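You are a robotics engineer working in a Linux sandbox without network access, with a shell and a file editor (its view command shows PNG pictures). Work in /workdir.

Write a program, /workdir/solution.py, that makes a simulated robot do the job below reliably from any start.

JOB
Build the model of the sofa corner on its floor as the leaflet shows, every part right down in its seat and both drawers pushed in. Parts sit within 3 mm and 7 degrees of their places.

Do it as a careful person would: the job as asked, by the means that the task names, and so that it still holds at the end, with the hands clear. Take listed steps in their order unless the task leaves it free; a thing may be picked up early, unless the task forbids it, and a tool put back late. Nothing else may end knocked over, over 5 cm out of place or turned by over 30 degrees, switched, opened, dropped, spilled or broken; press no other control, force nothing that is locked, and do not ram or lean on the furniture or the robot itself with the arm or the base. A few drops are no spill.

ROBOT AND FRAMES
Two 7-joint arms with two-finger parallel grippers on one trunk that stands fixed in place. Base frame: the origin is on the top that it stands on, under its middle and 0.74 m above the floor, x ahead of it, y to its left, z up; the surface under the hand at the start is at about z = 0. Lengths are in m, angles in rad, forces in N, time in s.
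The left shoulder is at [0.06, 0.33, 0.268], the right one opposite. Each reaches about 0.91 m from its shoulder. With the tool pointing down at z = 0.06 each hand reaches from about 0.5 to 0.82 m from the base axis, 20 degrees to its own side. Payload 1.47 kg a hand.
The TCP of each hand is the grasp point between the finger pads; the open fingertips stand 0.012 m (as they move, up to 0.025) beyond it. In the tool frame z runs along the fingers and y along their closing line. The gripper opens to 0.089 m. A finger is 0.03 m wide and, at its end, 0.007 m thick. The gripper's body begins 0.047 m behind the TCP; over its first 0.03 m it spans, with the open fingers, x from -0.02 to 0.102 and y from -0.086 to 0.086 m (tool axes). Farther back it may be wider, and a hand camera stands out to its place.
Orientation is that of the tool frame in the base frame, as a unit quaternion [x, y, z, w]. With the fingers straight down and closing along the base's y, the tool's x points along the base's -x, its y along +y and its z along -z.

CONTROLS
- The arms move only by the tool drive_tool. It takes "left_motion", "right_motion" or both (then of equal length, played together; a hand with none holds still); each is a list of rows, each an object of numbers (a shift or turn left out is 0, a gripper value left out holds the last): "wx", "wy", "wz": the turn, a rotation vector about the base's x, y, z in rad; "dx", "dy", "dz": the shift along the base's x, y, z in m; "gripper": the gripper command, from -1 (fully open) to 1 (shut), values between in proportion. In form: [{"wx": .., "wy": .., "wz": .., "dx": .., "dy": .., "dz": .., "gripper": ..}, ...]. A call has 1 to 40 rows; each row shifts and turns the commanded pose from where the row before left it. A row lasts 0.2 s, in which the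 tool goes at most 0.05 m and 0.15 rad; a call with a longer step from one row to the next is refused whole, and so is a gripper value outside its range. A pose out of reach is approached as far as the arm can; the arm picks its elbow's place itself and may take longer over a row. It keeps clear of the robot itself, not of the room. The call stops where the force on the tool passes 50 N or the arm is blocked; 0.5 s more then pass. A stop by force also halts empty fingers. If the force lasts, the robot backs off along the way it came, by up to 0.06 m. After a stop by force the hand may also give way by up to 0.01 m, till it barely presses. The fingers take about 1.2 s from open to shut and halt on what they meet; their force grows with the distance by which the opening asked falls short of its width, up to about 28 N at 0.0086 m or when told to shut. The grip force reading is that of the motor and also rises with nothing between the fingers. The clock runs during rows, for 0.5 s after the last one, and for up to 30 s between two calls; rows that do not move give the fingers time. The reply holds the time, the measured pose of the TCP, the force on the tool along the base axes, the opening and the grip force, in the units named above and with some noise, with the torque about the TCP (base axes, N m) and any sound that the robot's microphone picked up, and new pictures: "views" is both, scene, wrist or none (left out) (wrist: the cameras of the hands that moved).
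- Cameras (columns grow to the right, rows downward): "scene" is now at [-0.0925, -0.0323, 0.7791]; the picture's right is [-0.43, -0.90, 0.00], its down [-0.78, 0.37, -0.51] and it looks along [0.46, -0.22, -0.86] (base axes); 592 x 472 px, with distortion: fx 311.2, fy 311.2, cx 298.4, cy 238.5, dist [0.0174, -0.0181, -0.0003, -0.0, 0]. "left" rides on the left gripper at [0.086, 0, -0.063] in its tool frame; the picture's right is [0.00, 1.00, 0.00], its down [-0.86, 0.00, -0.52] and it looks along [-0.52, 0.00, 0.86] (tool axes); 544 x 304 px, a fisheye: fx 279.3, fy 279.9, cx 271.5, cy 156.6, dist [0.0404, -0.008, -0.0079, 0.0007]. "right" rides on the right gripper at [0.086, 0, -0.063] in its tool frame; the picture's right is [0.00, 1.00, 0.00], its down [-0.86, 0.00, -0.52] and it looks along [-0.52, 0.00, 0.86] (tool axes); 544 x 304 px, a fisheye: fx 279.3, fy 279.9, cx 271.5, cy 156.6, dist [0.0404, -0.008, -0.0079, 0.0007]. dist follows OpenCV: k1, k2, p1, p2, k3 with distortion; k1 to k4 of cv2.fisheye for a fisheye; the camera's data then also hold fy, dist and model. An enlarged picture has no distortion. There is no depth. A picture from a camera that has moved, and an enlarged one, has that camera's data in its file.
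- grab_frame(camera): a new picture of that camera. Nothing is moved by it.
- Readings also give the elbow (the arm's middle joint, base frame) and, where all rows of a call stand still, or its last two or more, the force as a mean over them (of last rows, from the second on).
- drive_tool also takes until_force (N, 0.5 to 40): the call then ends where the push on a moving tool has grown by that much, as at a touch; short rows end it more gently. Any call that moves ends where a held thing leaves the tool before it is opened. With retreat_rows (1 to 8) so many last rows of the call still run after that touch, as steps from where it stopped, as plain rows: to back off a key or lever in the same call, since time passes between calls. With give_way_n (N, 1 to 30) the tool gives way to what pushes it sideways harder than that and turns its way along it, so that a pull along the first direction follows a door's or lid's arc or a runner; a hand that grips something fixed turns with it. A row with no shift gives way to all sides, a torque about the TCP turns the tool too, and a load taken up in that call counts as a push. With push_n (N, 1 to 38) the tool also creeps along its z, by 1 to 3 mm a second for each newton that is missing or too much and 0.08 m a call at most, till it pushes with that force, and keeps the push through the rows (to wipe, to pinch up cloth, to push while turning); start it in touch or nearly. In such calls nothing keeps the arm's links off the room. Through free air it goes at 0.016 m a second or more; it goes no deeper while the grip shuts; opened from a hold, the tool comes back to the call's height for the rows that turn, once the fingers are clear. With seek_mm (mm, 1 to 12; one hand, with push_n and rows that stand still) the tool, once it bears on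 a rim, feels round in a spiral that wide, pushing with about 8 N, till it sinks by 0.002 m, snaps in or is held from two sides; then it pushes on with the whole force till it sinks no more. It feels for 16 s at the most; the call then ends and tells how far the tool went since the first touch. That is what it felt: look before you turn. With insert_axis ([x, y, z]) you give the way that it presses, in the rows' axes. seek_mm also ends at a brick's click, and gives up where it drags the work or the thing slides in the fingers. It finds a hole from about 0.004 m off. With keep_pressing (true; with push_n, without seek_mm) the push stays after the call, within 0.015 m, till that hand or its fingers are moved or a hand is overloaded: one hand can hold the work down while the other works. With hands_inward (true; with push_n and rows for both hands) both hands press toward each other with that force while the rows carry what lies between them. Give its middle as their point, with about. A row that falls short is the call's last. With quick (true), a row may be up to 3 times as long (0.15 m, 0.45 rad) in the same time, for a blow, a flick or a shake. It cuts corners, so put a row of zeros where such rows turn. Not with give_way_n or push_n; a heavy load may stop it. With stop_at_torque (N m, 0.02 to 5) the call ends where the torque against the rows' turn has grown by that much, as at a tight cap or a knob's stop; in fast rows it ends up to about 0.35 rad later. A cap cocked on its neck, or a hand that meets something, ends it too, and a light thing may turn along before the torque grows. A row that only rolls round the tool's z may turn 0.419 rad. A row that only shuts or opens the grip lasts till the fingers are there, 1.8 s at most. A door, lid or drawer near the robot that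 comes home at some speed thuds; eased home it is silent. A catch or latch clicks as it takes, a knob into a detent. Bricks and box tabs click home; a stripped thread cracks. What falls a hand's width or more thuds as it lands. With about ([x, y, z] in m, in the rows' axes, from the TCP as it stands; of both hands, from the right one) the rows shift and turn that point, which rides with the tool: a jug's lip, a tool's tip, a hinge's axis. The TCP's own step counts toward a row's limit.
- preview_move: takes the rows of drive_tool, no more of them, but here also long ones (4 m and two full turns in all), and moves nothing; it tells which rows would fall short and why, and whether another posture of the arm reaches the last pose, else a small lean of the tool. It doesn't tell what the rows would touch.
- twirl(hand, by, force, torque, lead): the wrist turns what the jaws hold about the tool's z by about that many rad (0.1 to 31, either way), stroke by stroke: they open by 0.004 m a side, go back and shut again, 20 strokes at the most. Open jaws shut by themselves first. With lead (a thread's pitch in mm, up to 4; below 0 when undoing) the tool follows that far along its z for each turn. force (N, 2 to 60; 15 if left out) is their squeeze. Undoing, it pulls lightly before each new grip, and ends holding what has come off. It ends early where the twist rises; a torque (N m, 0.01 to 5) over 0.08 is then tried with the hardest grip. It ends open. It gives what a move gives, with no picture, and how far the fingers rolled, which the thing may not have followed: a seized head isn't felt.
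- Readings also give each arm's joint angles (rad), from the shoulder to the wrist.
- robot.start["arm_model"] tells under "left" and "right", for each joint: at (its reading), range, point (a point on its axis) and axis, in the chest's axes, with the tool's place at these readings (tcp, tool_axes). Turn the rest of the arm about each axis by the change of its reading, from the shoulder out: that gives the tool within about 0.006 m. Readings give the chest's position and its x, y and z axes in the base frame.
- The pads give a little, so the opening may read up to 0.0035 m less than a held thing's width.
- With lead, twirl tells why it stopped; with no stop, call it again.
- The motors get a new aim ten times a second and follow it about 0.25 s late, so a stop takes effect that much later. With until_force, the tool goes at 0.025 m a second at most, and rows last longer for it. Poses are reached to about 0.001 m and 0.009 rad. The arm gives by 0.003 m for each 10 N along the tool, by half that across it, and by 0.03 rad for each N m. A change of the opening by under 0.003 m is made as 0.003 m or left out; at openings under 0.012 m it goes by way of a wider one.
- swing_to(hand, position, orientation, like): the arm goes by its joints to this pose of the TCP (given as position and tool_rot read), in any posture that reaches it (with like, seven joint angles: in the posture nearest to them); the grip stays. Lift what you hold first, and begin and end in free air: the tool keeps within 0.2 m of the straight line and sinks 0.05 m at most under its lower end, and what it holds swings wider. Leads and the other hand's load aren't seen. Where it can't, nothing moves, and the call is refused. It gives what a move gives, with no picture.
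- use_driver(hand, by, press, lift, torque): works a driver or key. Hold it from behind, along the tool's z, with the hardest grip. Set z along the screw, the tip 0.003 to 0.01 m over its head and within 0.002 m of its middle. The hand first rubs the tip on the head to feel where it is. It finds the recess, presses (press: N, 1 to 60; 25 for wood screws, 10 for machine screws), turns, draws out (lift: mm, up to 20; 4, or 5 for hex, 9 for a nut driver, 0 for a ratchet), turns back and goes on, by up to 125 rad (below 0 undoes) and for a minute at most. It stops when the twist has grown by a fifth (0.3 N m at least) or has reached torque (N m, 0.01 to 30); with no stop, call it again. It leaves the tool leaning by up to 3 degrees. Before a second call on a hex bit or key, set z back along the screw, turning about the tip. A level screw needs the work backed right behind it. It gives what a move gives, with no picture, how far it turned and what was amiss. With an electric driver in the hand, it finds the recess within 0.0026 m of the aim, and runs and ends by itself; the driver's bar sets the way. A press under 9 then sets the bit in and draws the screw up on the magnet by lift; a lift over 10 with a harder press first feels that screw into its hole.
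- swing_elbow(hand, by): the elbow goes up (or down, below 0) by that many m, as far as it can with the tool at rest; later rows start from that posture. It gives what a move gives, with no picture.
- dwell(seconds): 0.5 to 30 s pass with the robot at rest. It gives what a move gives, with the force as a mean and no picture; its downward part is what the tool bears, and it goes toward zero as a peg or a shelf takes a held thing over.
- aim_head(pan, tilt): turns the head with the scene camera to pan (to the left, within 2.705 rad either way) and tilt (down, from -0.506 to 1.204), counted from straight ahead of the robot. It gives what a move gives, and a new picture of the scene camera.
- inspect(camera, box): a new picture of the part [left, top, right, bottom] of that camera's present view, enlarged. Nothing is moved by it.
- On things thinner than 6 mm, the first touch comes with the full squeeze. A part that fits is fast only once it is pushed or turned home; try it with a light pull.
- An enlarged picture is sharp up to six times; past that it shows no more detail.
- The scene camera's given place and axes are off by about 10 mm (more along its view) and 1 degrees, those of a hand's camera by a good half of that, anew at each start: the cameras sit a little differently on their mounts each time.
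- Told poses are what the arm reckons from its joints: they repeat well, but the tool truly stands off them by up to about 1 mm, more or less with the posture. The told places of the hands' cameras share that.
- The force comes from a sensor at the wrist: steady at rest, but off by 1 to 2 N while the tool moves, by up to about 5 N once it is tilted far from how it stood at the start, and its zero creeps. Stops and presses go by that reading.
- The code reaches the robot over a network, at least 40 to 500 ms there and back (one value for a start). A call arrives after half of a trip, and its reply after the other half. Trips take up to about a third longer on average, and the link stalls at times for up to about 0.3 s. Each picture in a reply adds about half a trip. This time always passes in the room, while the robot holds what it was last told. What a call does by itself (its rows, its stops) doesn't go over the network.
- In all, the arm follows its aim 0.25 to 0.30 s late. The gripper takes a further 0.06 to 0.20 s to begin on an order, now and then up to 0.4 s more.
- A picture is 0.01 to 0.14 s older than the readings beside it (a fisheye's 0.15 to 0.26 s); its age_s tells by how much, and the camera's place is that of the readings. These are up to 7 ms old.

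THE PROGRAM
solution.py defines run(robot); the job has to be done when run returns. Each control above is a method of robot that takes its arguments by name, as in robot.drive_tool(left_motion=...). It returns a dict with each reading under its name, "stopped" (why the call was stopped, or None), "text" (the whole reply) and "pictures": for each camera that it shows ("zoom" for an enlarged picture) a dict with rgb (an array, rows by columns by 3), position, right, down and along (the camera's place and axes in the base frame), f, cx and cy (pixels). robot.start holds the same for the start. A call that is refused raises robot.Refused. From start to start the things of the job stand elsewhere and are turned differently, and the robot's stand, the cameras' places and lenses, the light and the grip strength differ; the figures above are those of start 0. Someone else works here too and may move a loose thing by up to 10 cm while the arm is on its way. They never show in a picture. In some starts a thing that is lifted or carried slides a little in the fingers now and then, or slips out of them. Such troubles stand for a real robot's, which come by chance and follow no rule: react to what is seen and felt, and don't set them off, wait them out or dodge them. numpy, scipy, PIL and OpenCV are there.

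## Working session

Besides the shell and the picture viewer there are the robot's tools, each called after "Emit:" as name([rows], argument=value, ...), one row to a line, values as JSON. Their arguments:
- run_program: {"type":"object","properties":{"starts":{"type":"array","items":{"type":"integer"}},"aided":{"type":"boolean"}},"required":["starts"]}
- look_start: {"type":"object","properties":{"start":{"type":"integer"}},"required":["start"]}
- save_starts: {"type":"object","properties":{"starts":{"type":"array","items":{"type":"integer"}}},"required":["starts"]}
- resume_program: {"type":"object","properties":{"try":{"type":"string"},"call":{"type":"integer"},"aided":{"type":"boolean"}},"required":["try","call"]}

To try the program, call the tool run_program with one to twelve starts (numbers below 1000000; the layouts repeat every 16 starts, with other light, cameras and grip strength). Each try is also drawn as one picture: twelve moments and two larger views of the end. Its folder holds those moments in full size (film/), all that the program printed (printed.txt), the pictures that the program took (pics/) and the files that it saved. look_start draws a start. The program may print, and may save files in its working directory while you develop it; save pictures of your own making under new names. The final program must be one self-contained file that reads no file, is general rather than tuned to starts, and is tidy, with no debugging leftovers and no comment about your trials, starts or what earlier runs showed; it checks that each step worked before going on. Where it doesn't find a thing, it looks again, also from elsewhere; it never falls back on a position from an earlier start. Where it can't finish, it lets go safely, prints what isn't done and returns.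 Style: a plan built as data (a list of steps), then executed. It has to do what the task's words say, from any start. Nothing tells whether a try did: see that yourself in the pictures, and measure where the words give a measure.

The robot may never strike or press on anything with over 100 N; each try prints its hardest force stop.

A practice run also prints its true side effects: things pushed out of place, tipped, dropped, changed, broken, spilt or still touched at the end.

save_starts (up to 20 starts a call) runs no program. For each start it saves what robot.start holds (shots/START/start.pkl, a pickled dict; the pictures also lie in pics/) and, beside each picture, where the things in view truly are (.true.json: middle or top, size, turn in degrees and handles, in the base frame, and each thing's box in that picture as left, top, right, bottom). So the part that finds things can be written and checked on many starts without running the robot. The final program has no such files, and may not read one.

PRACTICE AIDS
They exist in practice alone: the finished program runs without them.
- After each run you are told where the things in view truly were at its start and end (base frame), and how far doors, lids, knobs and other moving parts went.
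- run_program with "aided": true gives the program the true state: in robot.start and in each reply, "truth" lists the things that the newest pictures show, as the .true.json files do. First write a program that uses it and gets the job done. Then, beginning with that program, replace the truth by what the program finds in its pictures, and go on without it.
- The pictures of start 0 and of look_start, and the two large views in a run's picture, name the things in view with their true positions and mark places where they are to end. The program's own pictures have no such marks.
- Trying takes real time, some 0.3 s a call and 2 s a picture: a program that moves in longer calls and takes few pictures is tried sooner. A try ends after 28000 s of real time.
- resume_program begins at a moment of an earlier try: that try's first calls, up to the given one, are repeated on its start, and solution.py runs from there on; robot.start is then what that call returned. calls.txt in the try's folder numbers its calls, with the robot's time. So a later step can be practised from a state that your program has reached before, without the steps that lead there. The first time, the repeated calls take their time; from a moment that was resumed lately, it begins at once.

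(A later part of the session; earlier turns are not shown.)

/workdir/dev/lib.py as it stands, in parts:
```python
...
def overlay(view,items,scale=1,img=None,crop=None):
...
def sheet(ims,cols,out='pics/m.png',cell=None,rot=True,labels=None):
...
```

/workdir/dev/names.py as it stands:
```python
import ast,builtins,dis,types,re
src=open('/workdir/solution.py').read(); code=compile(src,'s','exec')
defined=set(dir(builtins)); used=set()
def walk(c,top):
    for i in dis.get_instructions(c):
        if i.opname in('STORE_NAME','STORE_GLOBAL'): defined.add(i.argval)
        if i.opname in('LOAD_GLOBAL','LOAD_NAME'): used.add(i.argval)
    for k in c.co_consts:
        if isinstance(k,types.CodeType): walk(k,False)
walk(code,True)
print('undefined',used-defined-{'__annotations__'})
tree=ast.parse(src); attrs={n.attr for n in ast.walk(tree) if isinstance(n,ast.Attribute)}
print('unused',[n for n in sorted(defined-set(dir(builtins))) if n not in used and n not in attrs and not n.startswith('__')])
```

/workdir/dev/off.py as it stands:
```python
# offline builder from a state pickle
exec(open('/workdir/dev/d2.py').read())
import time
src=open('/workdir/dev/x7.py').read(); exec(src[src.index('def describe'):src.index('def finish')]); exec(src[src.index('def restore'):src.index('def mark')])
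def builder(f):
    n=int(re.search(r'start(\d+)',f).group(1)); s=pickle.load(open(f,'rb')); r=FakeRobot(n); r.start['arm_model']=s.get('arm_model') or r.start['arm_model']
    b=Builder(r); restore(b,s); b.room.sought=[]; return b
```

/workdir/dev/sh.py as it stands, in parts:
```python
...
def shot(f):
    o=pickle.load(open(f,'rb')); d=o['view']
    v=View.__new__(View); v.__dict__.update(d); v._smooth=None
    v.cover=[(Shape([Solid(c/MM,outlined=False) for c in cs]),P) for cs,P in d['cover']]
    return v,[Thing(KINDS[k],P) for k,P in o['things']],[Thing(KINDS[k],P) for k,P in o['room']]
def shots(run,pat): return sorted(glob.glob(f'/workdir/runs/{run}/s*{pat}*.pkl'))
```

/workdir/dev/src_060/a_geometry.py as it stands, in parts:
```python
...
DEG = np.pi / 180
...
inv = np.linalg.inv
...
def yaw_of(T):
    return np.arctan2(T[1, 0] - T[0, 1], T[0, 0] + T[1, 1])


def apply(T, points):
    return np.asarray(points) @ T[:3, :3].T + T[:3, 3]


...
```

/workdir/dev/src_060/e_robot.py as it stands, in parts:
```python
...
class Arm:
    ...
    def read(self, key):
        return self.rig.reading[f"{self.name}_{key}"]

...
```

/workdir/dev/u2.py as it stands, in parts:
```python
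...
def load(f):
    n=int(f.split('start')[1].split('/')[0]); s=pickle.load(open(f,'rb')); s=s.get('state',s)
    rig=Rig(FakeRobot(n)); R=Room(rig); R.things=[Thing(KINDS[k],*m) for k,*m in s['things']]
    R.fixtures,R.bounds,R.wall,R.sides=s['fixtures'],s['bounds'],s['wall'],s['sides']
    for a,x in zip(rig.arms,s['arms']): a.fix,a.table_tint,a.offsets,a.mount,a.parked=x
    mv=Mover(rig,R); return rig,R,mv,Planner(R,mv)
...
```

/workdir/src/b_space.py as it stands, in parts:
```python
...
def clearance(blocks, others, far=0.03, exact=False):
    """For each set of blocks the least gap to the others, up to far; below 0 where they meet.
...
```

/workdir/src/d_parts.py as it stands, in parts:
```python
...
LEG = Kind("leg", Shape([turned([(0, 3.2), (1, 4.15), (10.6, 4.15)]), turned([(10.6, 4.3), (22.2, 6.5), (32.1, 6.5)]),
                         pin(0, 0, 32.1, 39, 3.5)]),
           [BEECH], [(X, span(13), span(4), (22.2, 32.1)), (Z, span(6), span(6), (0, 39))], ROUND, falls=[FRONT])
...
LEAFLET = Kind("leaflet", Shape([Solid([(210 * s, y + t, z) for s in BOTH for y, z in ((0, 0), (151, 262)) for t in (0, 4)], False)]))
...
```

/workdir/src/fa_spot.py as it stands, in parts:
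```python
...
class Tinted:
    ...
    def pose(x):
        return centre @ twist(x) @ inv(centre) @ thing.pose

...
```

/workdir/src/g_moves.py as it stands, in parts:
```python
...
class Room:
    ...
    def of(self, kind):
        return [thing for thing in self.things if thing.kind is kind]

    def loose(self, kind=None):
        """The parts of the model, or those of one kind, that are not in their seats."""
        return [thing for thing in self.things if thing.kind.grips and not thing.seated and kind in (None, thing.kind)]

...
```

```bash
cd /workdir && cat > dev/ab8.py <<'EOF'
import re,sys
exec(open('/workdir/dev/off.py').read()); exec(open('/workdir/dev/sh.py').read().split("read())\n")[1])
b=builder('runs/062_start87/state_786.4.pkl'); L=b.room.of(LEAFLET)[0]; t=b.room.loose(LEG)[0]
print(L.pose[:3,3]*1e3,yaw_of(L.pose)/DEG)
print('ends',apply(inv(L.pose)@t.pose,np.array([(0,0,0),(0,0,0.022),(0,0,0.032),(0,0,0.039)]))*1e3, [float(clearance(t.blocks,[x],exact=True)) for x in L.blocks])
fs=shots('062_start87','againleg')[:3]; V=[shot(f)[0] for f in fs]
ims=[overlay(v,[(t.kind.shape,t.pose)],2,crop=110) for v in V]
b=builder('runs/062_start92/state_1553.7.pkl'); t=b.room.loose(LEG)[0]
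fs=[f for f in shots('062_start92','look_leg')][-3:]; print(fs)
ims+=[overlay(shot(f)[0],[(t.kind.shape,t.pose)],2,crop=110) for f in fs]
sheet(ims,3,cell=480)
EOF
python dev/ab8.py; grep -rn -i "leaflet" shots/7/pics/*scene*.true.json | head -3; python - <<'EOF'
import json,glob
for f in sorted(glob.glob('/workdir/shots/*/pics/*.true.json')):
    for t in json.load(open(f))['things']:
        if 'leaf' in t['name'] or 'stand' in t['name'] and 'lamp' not in t['name']: print(f,t); raise SystemExit
EOF
sed -n 80,125p src/b_space.py
```

```text
[540.41 -45.23   0.  ] -89.5993613465365
ends [[-203.44   -5.52    4.01]
 [-181.65   -7.35    6.44]
 [-171.74   -8.18    7.54]
 [-164.81   -8.76    8.31]] [-0.005265679906431189, -0.010137492681842886, 0.03]
['/workdir/runs/062_start92/s163_look_leg.pkl', '/workdir/runs/062_start92/s205_look_leg.pkl', '/workdir/runs/062_start92/s207_look_leg.pkl']
/workdir/shots/1/pics/000_left.true.json {'name': 'model leaflet', 'centre': [0.61, -0.177, 0.133], 'size': [0.42, 0.193, 0.265], 'yaw': -88.0, 'tilt': 0, 'foot_top_z': [0.0, 0.265], 'box': [-23, 106, 331, 374]}
    return np.sqrt(0.0575 ** 2 - (gap / 2 - 0.008) ** 2) - 0.0326


def finger_ranges(gap):
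    inner, tip = gap / 2 / MM, fingertip(gap) / MM
    return [((-x, x), sorted((side * y0, side * y1)), z) for side in (-1, 1) for x, y0, y1, z in (
        (16, inner, inner + 7, (tip - 38, tip)),
        (8, inner + 7, inner + 14, (tip - 38, tip - 10)),
        (16, inner, inner + 28, (-55, tip - 36)))]


def hand_blocks(gap):
    """Fingers, knuckles, body and camera in the tool frame."""
    return np.array([block(*ranges) for ranges in finger_ranges(gap)] + [
        block((-9, 9), span(0.78 * gap / MM + 105), (-105, fingertip(gap) / MM - 55), 8),
        block((-21, 30), (-50.5, 50.5), (-105, -46.5), 6),
        block((-40, 40), (-55, 55), (-160, -75), 25),
        block((-62, -30), (-25, 25), (-115, -72), 5),
        capsule((0.03, 0, -0.13), (0.08, 0, -0.075), 0.01),
        block((66, 106), (-21, 21), (-84, -43), 4)])


class Chain:
    """The joints of one arm. All methods take many postures at once."""

    def __init__(self, model, chest):
        self.zero = np.array(model["at"])
        self.low, self.high = np.array(model["range"]).T
        self.high[3] += 0.05        # the robot folds a little farther by swinging its elbow aside
        self.points = apply(chest, model["point"])
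        self.axes = unit(np.array(model["axis"]) @ chest[:3, :3].T)
        self.tool = chest @ frame(model["tcp"], Rotation.from_matrix(np.array(model["tool_axes"]).T).as_matrix())
        self.cross = np.cross(np.eye(3), self.axes[:, None])
        self.foot = self.points[0] * (1, 1, 0)
        self.column = capsule(self.foot, self.points[0], 0.063)
        self.sense = np.sign(self.axes[0, 2])

    def forward(self, q):
        """Tool frames, and the joints' points and axes."""
        q = np.atleast_2d(q) - self.zero
        turns = (np.eye(3) + np.sin(q)[..., None, None] * self.cross
                 + (1 - np.cos(q))[..., None, None] * (self.cross @ self.cross))
        T = np.tile(np.eye(4), (len(q), 1, 1))
        points, axes = np.empty((2, len(q), 7, 3))
        for i in range(7):
            points[:, i] = T[:, :3, :3] @ self.points[i] + T[:, :3, 3]Traceback (most recent call last):
  File "/workdir/dev/ab8.py", line 11, in <module>
    sheet(ims,3,cell=480)
    ~~~~~^^^^^^^^^^^^^^^^
  File "<string>", line 17, in sheet
ZeroDivisionError: division by zero
```

View /workdir/pics/m.png

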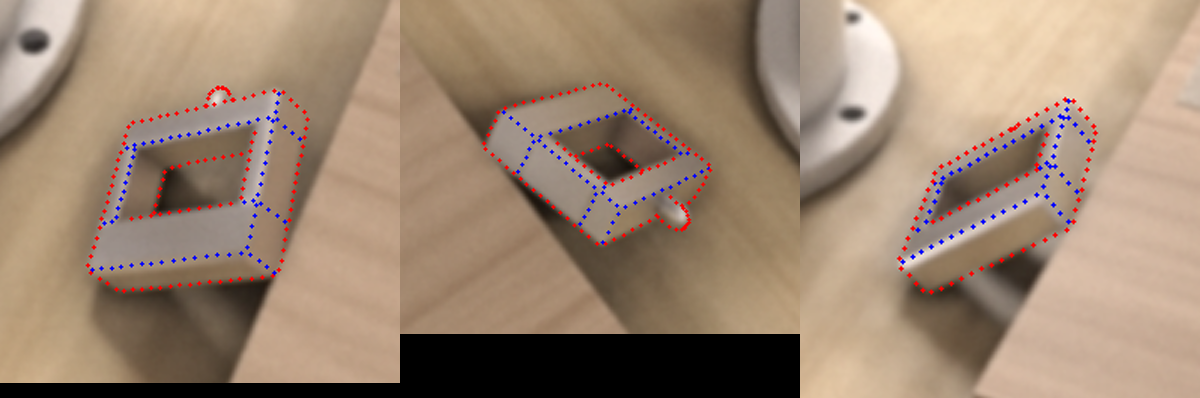

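```bash
cd /workdir; wc -l src/*.py; python dev/clean.py; python dev/names.py; cp solution.py dev/solution_clean_063pre.py; wc -l solution.py
```

```text
   192 src/a_geometry.py
   181 src/b_space.py
   181 src/c_view.py
   169 src/d_parts.py
   208 src/e_robot.py
    96 src/f_sight.py
   273 src/fa_spot.py
   202 src/g_moves.py
   228 src/h_survey.py
   432 src/i_grasp.py
   390 src/j_work.py
   198 src/k_plan.py
  2750 total
attributes never read set()
functions never used {'__post_init__', 'run'}
2697 lines; longest 150
undefined set()
unused ['run']
2697 solution.py
```

```bash
cd /workdir; cat src/j_work.py
```

```text
# ---------------------------------------------------------------------------
# Picking up, carrying and seating
# ---------------------------------------------------------------------------

LIGHT, TOUCH, FIRM = 2.5, 5.0, 12.0     # N: the sofa and the lamp rock under more than a touch
CREEP = 1.2 * MM        # a row's length where a touch is expected
LOW_HOVER = 7 * MM      # how far before the mouth of the seat the last picture is taken
SEATED = 1.5 * MM       # how far short of the end of its way a part may stop
ENTERED = 2.5 * MM      # from this depth on a round part stands in its seat
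BOTH_ENDS_IN = 3 * MM   # with no more than this to go, neither end of the window is on the rim of its slot
SAG = 20 * MM           # how far a part may have slid in the fingers unseen
PECKS = np.array([(0, 0), (0, 0), (1.3, 0), (-1.3, 0), (0, 1.1), (0, -1.1)]) * MM
# The window's way into its long slot: one end first, and that against the slot's end while the other comes down.
HOOKED = [frame((x * MM, 0, z * MM), (0, tip, 0)) for x, z, tip in ((-6, 17.5, 0.05), (-6, 9, 0.05), (1.7, 9, 0.05), (1.7, 3.5, 0))]
NOSED, BORNE = 5.5 * MM, 20 * MM        # how deep a drawer is past the rim of its opening, and where it lies level in it unheld
HIGH, MIDWAY, LOW = 1.1 * MM, 0.5 * MM, -0.1 * MM       # how far over the floor of the opening a drawer enters, goes on, and leaves
SIDEBOARD_HEIGHT = 78 * MM
ROCKED = 3.2 * MM       # how far the sideboard's top goes back at most under a drawer that enters


def fit_held(view, kind, hold, slack, cover, start=(0,) * 6, steps=None, settled=lambda hold: hold):
    """Fit a held part's shifts along the pads, across them and down, and its turns about these; returns the hold and the fit.

    settled sets each hold that is tried right by what else is known of it.
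    """
    down = unit(-view.tool[2, :3] * (1, 0, 1))
    axes = frame(turn=np.c_[np.cross((0, 1, 0), down), (0, 1, 0), down]) @ frame((0, 0, 0.015))

    def changed(x):
        return settled(hold @ axes @ inv(axes @ twist(x)))

    search = None if steps is None else (steps, steps.max(0) @ np.repeat((1, 2 * kind.shape.radius), 3) + 2 * MM, 0.6 * MM)
    found = fit([view], kind.shape, lambda v, x: inv(changed(x) @ inv(v.tool) @ v.T), start, np.array(slack) * MM, cover, search, (0.7, 0.4, 0.3))
    return changed(found.x), found


def refit_held(view, kind, hold, cover):
    """The hold as a picture shows it: as it was, slid down, or also tipped in the fingers; and the fit.

    One picture tells these only roughly, so a change has to be several times its standard error.
    """
    best = fit_held(view, kind, hold, (0.3, 0.4, 0.3, 4, 6, 8), cover)
    notes = [best[1].match]
    is_long = kind.shape.radius > 0.08
    for tips, (give, tip), freedom, times in (((0,), (0.4, 6), 2, 4), ((-0.14, 0, 0.14), (0.6, 70), 4, 2 if is_long else 6)):
        if best[1].match > 0.88:
            break
        steps = grid((0, 1), (0, 1), (4 * MM, 1 * MM), (0, 1), (tip * MM, 0.02), (0, 1))
        moved = max((fit_held(view, kind, hold, (give, 0.4, 5, 5, tip, 8), cover, (0, 0, sag * MM, 0, turn, 0), steps)
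                     for sag in (1, 9, 17) for turn in tips), key=lambda pair: pair[1].evidence)
        if moved[1].match > best[1].match + 0.12 and abs(moved[1].x[freedom]) > times * moved[1].spread[freedom]:
            best = moved
        notes += [moved[1].x[[2, 4]] * 1e3, moved[1].match]
    say("held", kind.name, best[1].x * 1e3, *notes)
    return best


def holding(carry):
    return abs(carry.arm.gap - carry.width + 1.5 * MM) < 3.5 * MM


def check_hold(carry):
    """Note where the carried part is now; raises Lost if it has left the fingers."""
    carry.thing.pose = carry.arm.tool @ inv(carry.hold)
    if not holding(carry) or "left the tool" in (carry.arm.rig.reading["stopped"] or ""):
        say("slip", carry.arm.gap * 1e3, carry.arm.rig.reading["stopped"], carry.thing.middle * 1e3)
        raise Lost(carry.thing, "slipped out of the fingers")


class Blocked(Trouble):
    """A carry can't be done in the way planned."""

    def __init__(self, carry, what, blame):
        super().__init__(f"the {carry.arm.name} hand can't {what} the {carry.thing.kind.name} that way", blame)


class Worker:
    """Does the handling of one part at a time."""

    def __init__(self, room, mover):
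        self.room, self.mover = room, mover
        self.carry = None       # the carry under way, from shutting the fingers to opening them

    def free_hand(self):
        """Put back what a hand still holds after a mishap."""
        carry, self.carry = self.carry, None
        if carry and holding(carry):
            check_hold(carry)
            self.put_back(carry)

    def look_at(self, arm, thing):
        """Set the pose of a loose thing right from a picture close by; False if the picture doesn't bear it out."""
        view = arm.picture(thing.middle, thing.kind.shape.radius + 0.035)
        found, result = refit(thing, [view], self.room.cover([thing]), 8 * MM, 10 * DEG)
        if thing.kind is WINDOW:
            found = refit_end(found, view)
        say("look", thing.kind.name, (found.middle - thing.middle) * 1e3, yaw_of(found.pose @ inv(thing.pose)) / DEG, result.match, result.seen)
        show("look", view, [found])
        if result.match < SURE - 0.1 * min(self.room.times_lost(found), 2):
            return False
        thing.pose = found.pose
        return True

    def approach(self, carry):
        try:
            arrived = self.mover.visit(carry.arm, raised(carry.grasp, carry.look), carry.opening)
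        except Trouble as trouble:
            print(f"On the way to the {carry.thing.kind.name}: {trouble}.")
            arrived = False
        if not arrived:
            raise Blocked(carry, "reach", carry.stances[:1])

    def pick(self, carry):
        """Take hold of the part from above it; its hold in the carry is then the measured one."""
        arm, thing, planned = carry.arm, carry.thing, carry.grasp
        if not self.look_at(arm, thing):
            raise Lost(thing, "is not where it was seen", carry.stances[:1])
        gaps = carry.width, carry.opening
        for other in self.room.loose():
            if other is not thing and hand_room(carry.grasp[None], gaps, other.blocks)[0] < 6 * MM:
                self.look_at(arm, other)
        change = step_between(planned, carry.grasp)
        if norm(change[:3]) > 0.012 or norm(change[3:]) > 0.25 or hand_room(carry.grasp[None], gaps, self.room.blocks([thing]))[0] < 1 * MM:
            raise Trouble(f"the {thing.kind.name} needs another grasp")
        if not arm.can_follow([raised(carry.grasp, carry.look - 0.012), carry.grasp]):
            raise Blocked(carry, "reach", carry.stances[:1])
        arm.drive(raised(carry.grasp, carry.look - 0.012), rest=0)
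        if arm.drive(carry.grasp, pace=0.005, until_force=TOUCH) and norm(step_between(carry.grasp, arm.tool)[:3]) > 1.5 * MM:
            say("stopped", step_between(carry.grasp, arm.tool) * 1e3, arm.force, arm.read("ft_torque"))
            arm.drive(raised(carry.grasp, carry.look))
            raise Lost(thing, "could not be reached without a touch", carry.stances[:1])
        thing.pose, carry.spin = thing.pose @ carry.spin, np.eye(4)
        self.grip(carry)

    def shove(self, carry):
        """Bear on the part's top or on the ground behind it with the shut fingers, and move them along."""
        arm, start, end = carry.arm, carry.grasp, carry.landing @ carry.hold
        if not arm.can_follow([start, end]):
            raise Blocked(carry, "reach", carry.stances[:1])
        arm.drive(raised(start, 0.01), pace=0.02, rest=0, until_force=TOUCH)
        if arm.drive(raised(start, -0.01), pace=2 * MM, rest=0, until_force=3.0):
            arm.drive(shifted(arm.aim, end[:3, 3] - start[:3, 3]), pace=3 * MM, push_n=5)
            carry.thing.pose = carry.landing
        arm.drive(raised(arm.aim, carry.look), pace=0.015)

    def grip(self, carry):
        """Shut the fingers, which square and centre the part, and measure where along the pads it sits."""
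        arm, thing = carry.arm, carry.thing
        arm.set_gap(0.0)
        view = arm.picture(thing.middle, thing.kind.shape.radius + 0.008)
        off = step_between(np.eye(4), inv(thing.pose @ carry.hold) @ view.tool)
        expected = carry.hold @ twist(off * (1, 0, 1, 0, 1, 0) - (0, np.median(arm.centres), 0, 0, 0, 0))
        steps = grid((2.5 * MM, 0.5 * MM), (0.5 * MM, 0.5 * MM), *[(0, 1)] * 4)
        hold, result = fit_held(view, thing.kind, expected, (1.5, 0.4, 0.3, 3, 4, 6), self.room.cover([thing]), steps=steps)
        say("grip", arm.gap * 1e3, carry.width * 1e3, result.x * 1e3, np.median(arm.centres) * 1e3, result.match, result.seen)
        show("grip", view, [Thing(thing.kind, view.tool @ inv(hold))])
        if not holding(carry) or (result.seen >= 0.15 and result.match < 0.45):
            self.let_go(arm, min(max(carry.opening, arm.gap + 8 * MM), OPEN), carry.look * UP)
            raise Lost(thing, "could not be gripped", carry.stances[:1])
        if result.match > 0.85 and result.spread[1] < 0.2 * MM:
            arm.centres.append(np.median(arm.centres) + result.x[1])
        carry.hold = hold if result.seen >= 0.15 else expected
        thing.pose = carry.origin = view.tool @ inv(carry.hold)
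        self.carry = carry

    def let_go(self, arm, gap, away):
        arm.set_gap(gap)
        self.carry = None
        arm.drive(shifted(arm.aim, away), pace=0.015)

    def transport(self, carry, pose):
        """Carry the part to a pose; False if there is no way."""
        try:
            arrived = self.mover.go(carry.arm, pose @ carry.hold, carry.width, (carry.thing, inv(carry.hold)))
        except Trouble as trouble:
            print(f"On the way with the {carry.thing.kind.name}: {trouble}.")
            arrived = False
        check_hold(carry)
        return arrived

    def bring(self, carry):
        """Carry the part to just before its landing."""
        stances = carry.stances
        if not carry.lined_up and not self.transport(carry, shifted(carry.landing, carry.standoff)):
            raise Blocked(carry, "carry", stances)

    def put_back(self, carry):
        """Stand the part where it was taken from or, if there is no way there, on what is under it."""
        if norm(carry.thing.pose[:3, 3] - carry.origin[:3, 3]) < 3 * MM or self.transport(carry, raised(carry.origin, SAG + 5 * MM)):
            self.set_down(carry, carry.origin, carry.opening)
        else:
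            self.set_down(carry, raised(carry.thing.pose, -carry.thing.corners[:, 2].min()), carry.opening)
            raise Lost(carry.thing, "had to be left on the way")

    def set_down(self, carry, pose, release):
        """Lower the carried part from above a pose till it touches, and let go."""
        arm, thing = carry.arm, carry.thing
        view = arm.picture(thing.middle, thing.kind.shape.radius + 0.03)
        carry.hold, result = refit_held(view, thing.kind, carry.hold, ())
        goal, leeway = pose @ carry.hold, 4 * MM if result.match > FAIR else SAG
        if arm.aim[2, 3] < goal[2, 3] + leeway or not arm.drive(raised(goal, leeway), pace=0.005, until_force=TOUCH):
            arm.drive(raised(goal, -leeway), pace=CREEP, rest=0, until_force=LIGHT)
        check_hold(carry)
        say("set down", step_between(goal, arm.tool) * 1e3)
        thing.pose = pose
        self.let_go(arm, release, 0.04 * UP)
        if result.match < SURE or abs(result.x[4]) > 0.04:
            raise Lost(thing, "may have toppled")

    def sight(self, view, thing, carrier):
        """The carrier's pose as this view shows it, where the camera's own errors are those for the part."""
        floor = self.room.floor
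        error, result = floor_error(view, floor.pose, self.room.cover([floor]))
        seen = error @ floor.pose
        say("floor", result.x * 1e3, result.spread[:3] * 1e3, result.match, result.seen)
        if carrier is not floor:
            cover = [(shape, error @ pose) for shape, pose in self.room.cover([carrier, thing])] + [(thing.kind.shape, thing.pose)]
            slack = np.array([1.5, 1.5, 0.4, 2, 2, 1e-3 if carrier.kind.turns == ROUND else 10]) * MM
            seen, result = fit_near(view, carrier.kind.shape, error @ carrier.pose, slack, cover)
            say("carrier", result.x * 1e3, result.spread[:3] * 1e3, result.match, result.seen)
            if result.seen > 0.1 and result.match < 0.55:
                raise Disturbed(f"the {carrier.kind.name} doesn't look as it did")
        return seen

    def sight_held(self, carry):
        """A picture of the carried part and its seat, by which the hold is set right."""
        arm, thing = carry.arm, carry.thing
        check_hold(carry)
        view = arm.picture(carry.landing[:3, 3], 0.11)
        carry.hold, result = refit_held(view, thing.kind, carry.hold, self.room.cover([thing]))
        thing.pose = view.tool @ inv(carry.hold)
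        show("seat", view, [thing])
        if result.seen > 0.1 and result.match < FAIR:
            raise Trouble(f"the {thing.kind.name} has shifted in the fingers", carry.stances[1:])
        return view

    def sight_seat(self, carry, carrier):
        """The tool frame at which the held part is in its seat, from a picture of both."""
        return self.sight(self.sight_held(carry), carry.thing, carrier) @ inv(carrier.pose) @ carry.landing @ carry.hold

    def peck(self, carry, carrier, depth):
        """Lower the carried part into its seat, trying a little to each side if need be; False if it doesn't go in.

        A round part sinks home by itself once it has entered. It tips in the fingers when dragged, so only flat ones feel for the seat.
        """
        arm, goal = carry.arm, self.sight_seat(carry, carrier)
        if carry.standoff[2] > depth + LOW_HOVER + 6 * MM:
            arm.drive(raised(goal, carry.standoff[2] - 3 * MM), rest=0)
            arm.drive(raised(goal, depth + LOW_HOVER), pace=0.005, rest=2, until_force=TOUCH)
            goal = self.sight_seat(carry, carrier)
        is_round, hooked, firm = carry.thing.kind.turns == ROUND, carry.thing.kind is WINDOW, carrier.kind is FLOOR
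        sideways = unit(np.cross(UP, goal[:3, 1]))
        force = TOUCH if not firm else FIRM if is_round else (TOUCH + FIRM) / 2
        for count, aside in enumerate(PECKS):
            aim = shifted(goal, aside @ [sideways, np.cross(sideways, UP)])
            above, *way = aim @ inv(carry.hold) @ HOOKED @ carry.hold if hooked else [raised(aim, depth + 2.5 * MM)]
            arm.drive(raised(above, 3.5 * MM), above, pace=0.005, until_force=force)
            check_hold(carry)
            stopped = arm.drive([*way, raised(aim, (-1.5 if firm else -3) * MM)], pace=CREEP, rest=0, until_force=force)
            check_hold(carry)
            short = arm.tool[2, 3] - goal[2, 3]
            say("insert", bool(stopped), "short", short * 1e3, "off", step_between(goal, arm.tool) * 1e3, arm.force)
            if count and firm and not (is_round or hooked) and short > SEATED:
                arm.play([{}] * 2, push_n=10, seek_mm=3, insert_axis=[0, 0, -1])
                check_hold(carry)
                short = arm.tool[2, 3] - goal[2, 3]
                say("seek", step_between(goal, arm.tool) * 1e3, arm.rig.reading["stopped"])
            if short < (depth - ENTERED if is_round else BOTH_ENDS_IN if hooked else SEATED):
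                return True
            arm.drive(raised(arm.aim, max(depth - short, 0) + LOW_HOVER), pace=0.004, rest=2)
            goal = self.sight_seat(carry, carrier)
        return False

    def lower_in(self, carry, carrier, depth):
        """Stand the carried part in its seat, and let go."""
        try:
            if not self.peck(carry, carrier, depth):
                carry.thing.doubt = True
                raise Disturbed(f"the {carry.thing.kind.name} doesn't go into its seat", carry.stances[1:])
        except Trouble:
            carry.arm.drive(raised(carry.landing, carry.standoff[2] + 5 * MM) @ carry.hold, pace=0.01)
            raise
        self.let_go(carry.arm, carry.release, 0.012 * UP)

    def sight_top(self, view, sideboard):
        """The sideboard's pose as the outline of its top shows it from close above, or None."""
        steps = grid((2.5 * MM, 0.5 * MM), (7 * MM, 0.5 * MM), *[(0, 1)] * 3, (0.01, 0.01))
        cover = [(thing.kind.shape, thing.pose) for thing in self.room.of(VASE)]
        result = fit([view], SIDEBOARD_TOP, lambda v, x: inv(v.T) @ sideboard.pose @ twist(x), np.zeros(6),
                     np.array([1.5, 4, 0.1, 0.5, 0.5, 10]) * MM, cover, (steps, 9 * MM, 0.4 * MM), (0.7, 0.4, 0.4))
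        say("top", result.x * 1e3, result.match, result.seen)
        show("top", view, [Thing(SIDEBOARD, sideboard.pose @ twist(result.x))])
        return sideboard.pose @ twist(result.x) if result.match > 0.5 else None

    def feel_hold(self, carry, sideboard):
        """Set the hold on a drawer right by a touch on the free half of the sideboard's top, and its tilt by a picture.

        Returns the picture if it bears the touch out.
        """
        arm, start, top = carry.arm, carry.arm.aim, sideboard.pose @ frame((-24 * MM, -5.5 * MM, SIDEBOARD_HEIGHT))
        over = raised(top @ carry.hold, 10 * MM)
        up, sideways = (axis * (axis @ (over - start)[:3, 3]) for axis in (UP, top[:3, 0]))
        corners = [shifted(start, up), shifted(start, up + sideways)]
        arm.drive(*corners, over, rest=0)
        touched = arm.drive(raised(top @ carry.hold, -4 * MM), pace=CREEP, rest=0, until_force=LIGHT)
        touch = arm.tool
        arm.drive(over, *corners[::-1], start, rest=2)
        check_hold(carry)
        if not touched:
            raise Disturbed("the sideboard's top is not to be felt")

        def settled(hold):
            return raised(hold, Thing(DRAWER, touch @ inv(hold)).corners[:, 2].min() - top[2, 3])

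        say("touch", (settled(carry.hold) - carry.hold)[2, 3] * 1e3)
        view = arm.picture(carry.landing[:3, 3], 0.11)
        steps = grid((1 * MM, 0.5 * MM), *[(0, 1)] * 3, (0.06, 0.01), (0, 1))
        carry.hold, result = fit_held(view, DRAWER, carry.hold, (1, 0.4, 0.1, 4, 40, 8), self.room.cover([carry.thing]), steps=steps, settled=settled)
        say("tilt", result.x * 1e3, result.spread[4] * 1e3, result.match)
        show("tilt", view, [Thing(DRAWER, view.tool @ inv(carry.hold))])
        return view if result.match > SURE or result.seen < 0.1 else None

    def nose_in(self, carry, sideboard, entry):
        """Bring the end of a held drawer into its opening; returns the tool frame at which the drawer is home.

        The sideboard is light enough to go along with a drawer that rubs in it. It then tips clear
        of one that enters a little high, and of one that leaves a little low.
        """
        arm, way = carry.arm, unit(entry)
        for aside in np.outer((0, 0, 0.7 * MM, -0.7 * MM), np.cross(way, UP)):
            self.sight_held(carry)
            view = self.feel_hold(carry, sideboard)
            if view is None:
                continue
            before = self.sight_top(view, sideboard)
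            if before is None:
                break
            mouth = shifted(before @ inv(sideboard.pose) @ carry.landing @ carry.hold, aside - entry)
            arm.drive(shifted(mouth, HIGH * UP - 8 * MM * way), shifted(mouth, HIGH * UP - 3 * MM * way))
            stopped = arm.drive(shifted(mouth, HIGH * UP + NOSED * way), pace=CREEP, rest=2, until_force=LIGHT)
            check_hold(carry)
            after = self.sight_top(arm.picture(carry.landing[:3, 3], 0.11), sideboard)
            say("nose", bool(stopped), step_between(mouth, arm.tool) * 1e3, arm.force, after is not None and step_between(before, after)[:3] @ way * 1e3)
            if not stopped and after is not None and step_between(before, after)[:3] @ way < ROCKED:
                return shifted(mouth, entry)
            back = (arm.tool[:3, 3] - mouth[:3, 3]) @ way - 1.2 * MM
            arm.drive([shifted(mouth, LOW * UP + back * way), shifted(mouth, LOW * UP - 0.012 * way)], pace=2 * MM, rest=2)
        raise Disturbed("the drawer doesn't go into the sideboard", carry.stances[1:])

    def slide_in(self, carry, sideboard, entry):
        """Slide a drawer in till it rests in the sideboard, let go, and push it home by its knob with the shut fingers.

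        If it droops, the fingers lift the knob as they begin to push.
        """
        arm, way, home = carry.arm, unit(entry), carry.landing @ carry.hold
        if (home[:3, 3] - arm.tool[:3, 3]) @ way > norm(entry):
            home = self.nose_in(carry, sideboard, entry)
            stopped = arm.drive([shifted(home, share * BORNE * way - entry + MIDWAY * UP) for share in (0.5, 1)], pace=CREEP, until_force=LIGHT)
            say("borne", bool(stopped), step_between(home, arm.tool) * 1e3, arm.force)
        backs = np.arange(0, 40, 0.5) * MM
        clear = hand_room(np.array([frame((0, -back, 0)) @ carry.hold for back in backs]), [0.0], DRAWER.blocks) > 0
        behind, ahead = backs[clear.argmax()], (home[:3, 3] - arm.tool[:3, 3]) @ way
        self.let_go(arm, carry.release, -(behind + 4 * MM) * way)
        arm.set_gap(0.0)
        push = [shifted(arm.aim, 4 * MM * way), *(shifted(home, (past - behind) * way + MIDWAY * UP) for past in (-0.6 * ahead, 1 * MM))]
        stopped = arm.drive(push, pace=2 * MM, until_force=LIGHT)
        say("pushed", bool(stopped), behind * 1e3, step_between(home, arm.tool) * 1e3, arm.force)
        arm.drive(shifted(arm.aim, -0.012 * way), rest=0)

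    def seat(self, carry, carrier, entry):
        """Put the carried part home and let go; its pose is then the one that a last picture shows."""
        arm, thing = carry.arm, carry.thing
        if is_level(entry):
            self.slide_in(carry, carrier, entry)
        else:
            self.lower_in(carry, carrier, norm(entry))
        thing.pose = carry.landing
        arm.drive(raised(arm.aim, 0.04), rest=2)
        view = arm.picture(thing.middle, max(thing.kind.shape.radius + 0.03, 0.09))
        error = self.sight(view, thing, self.room.floor) @ inv(self.room.floor.pose)
        cover = [(shape, error @ pose) for shape, pose in self.room.cover([thing])]
        slack = np.array([2, 2, 1, 20, 20, 1e-3 if thing.kind.turns == ROUND else 20]) * MM
        pose, result = fit_freely(view, thing.kind.seated_shape, error @ carry.landing, slack, (1.5, 1, 0.6, 0.4), cover)
        say("after", result.x * 1e3, result.match, result.seen)
        show("after", view, [Thing(thing.kind, pose)])
        if result.match < SURE or result.seen < 0.1 or norm(result.x[:3]) > 2 * MM:
            raise Lost(thing, "is not clearly seen in its seat")
        thing.pose = inv(error) @ pose
```

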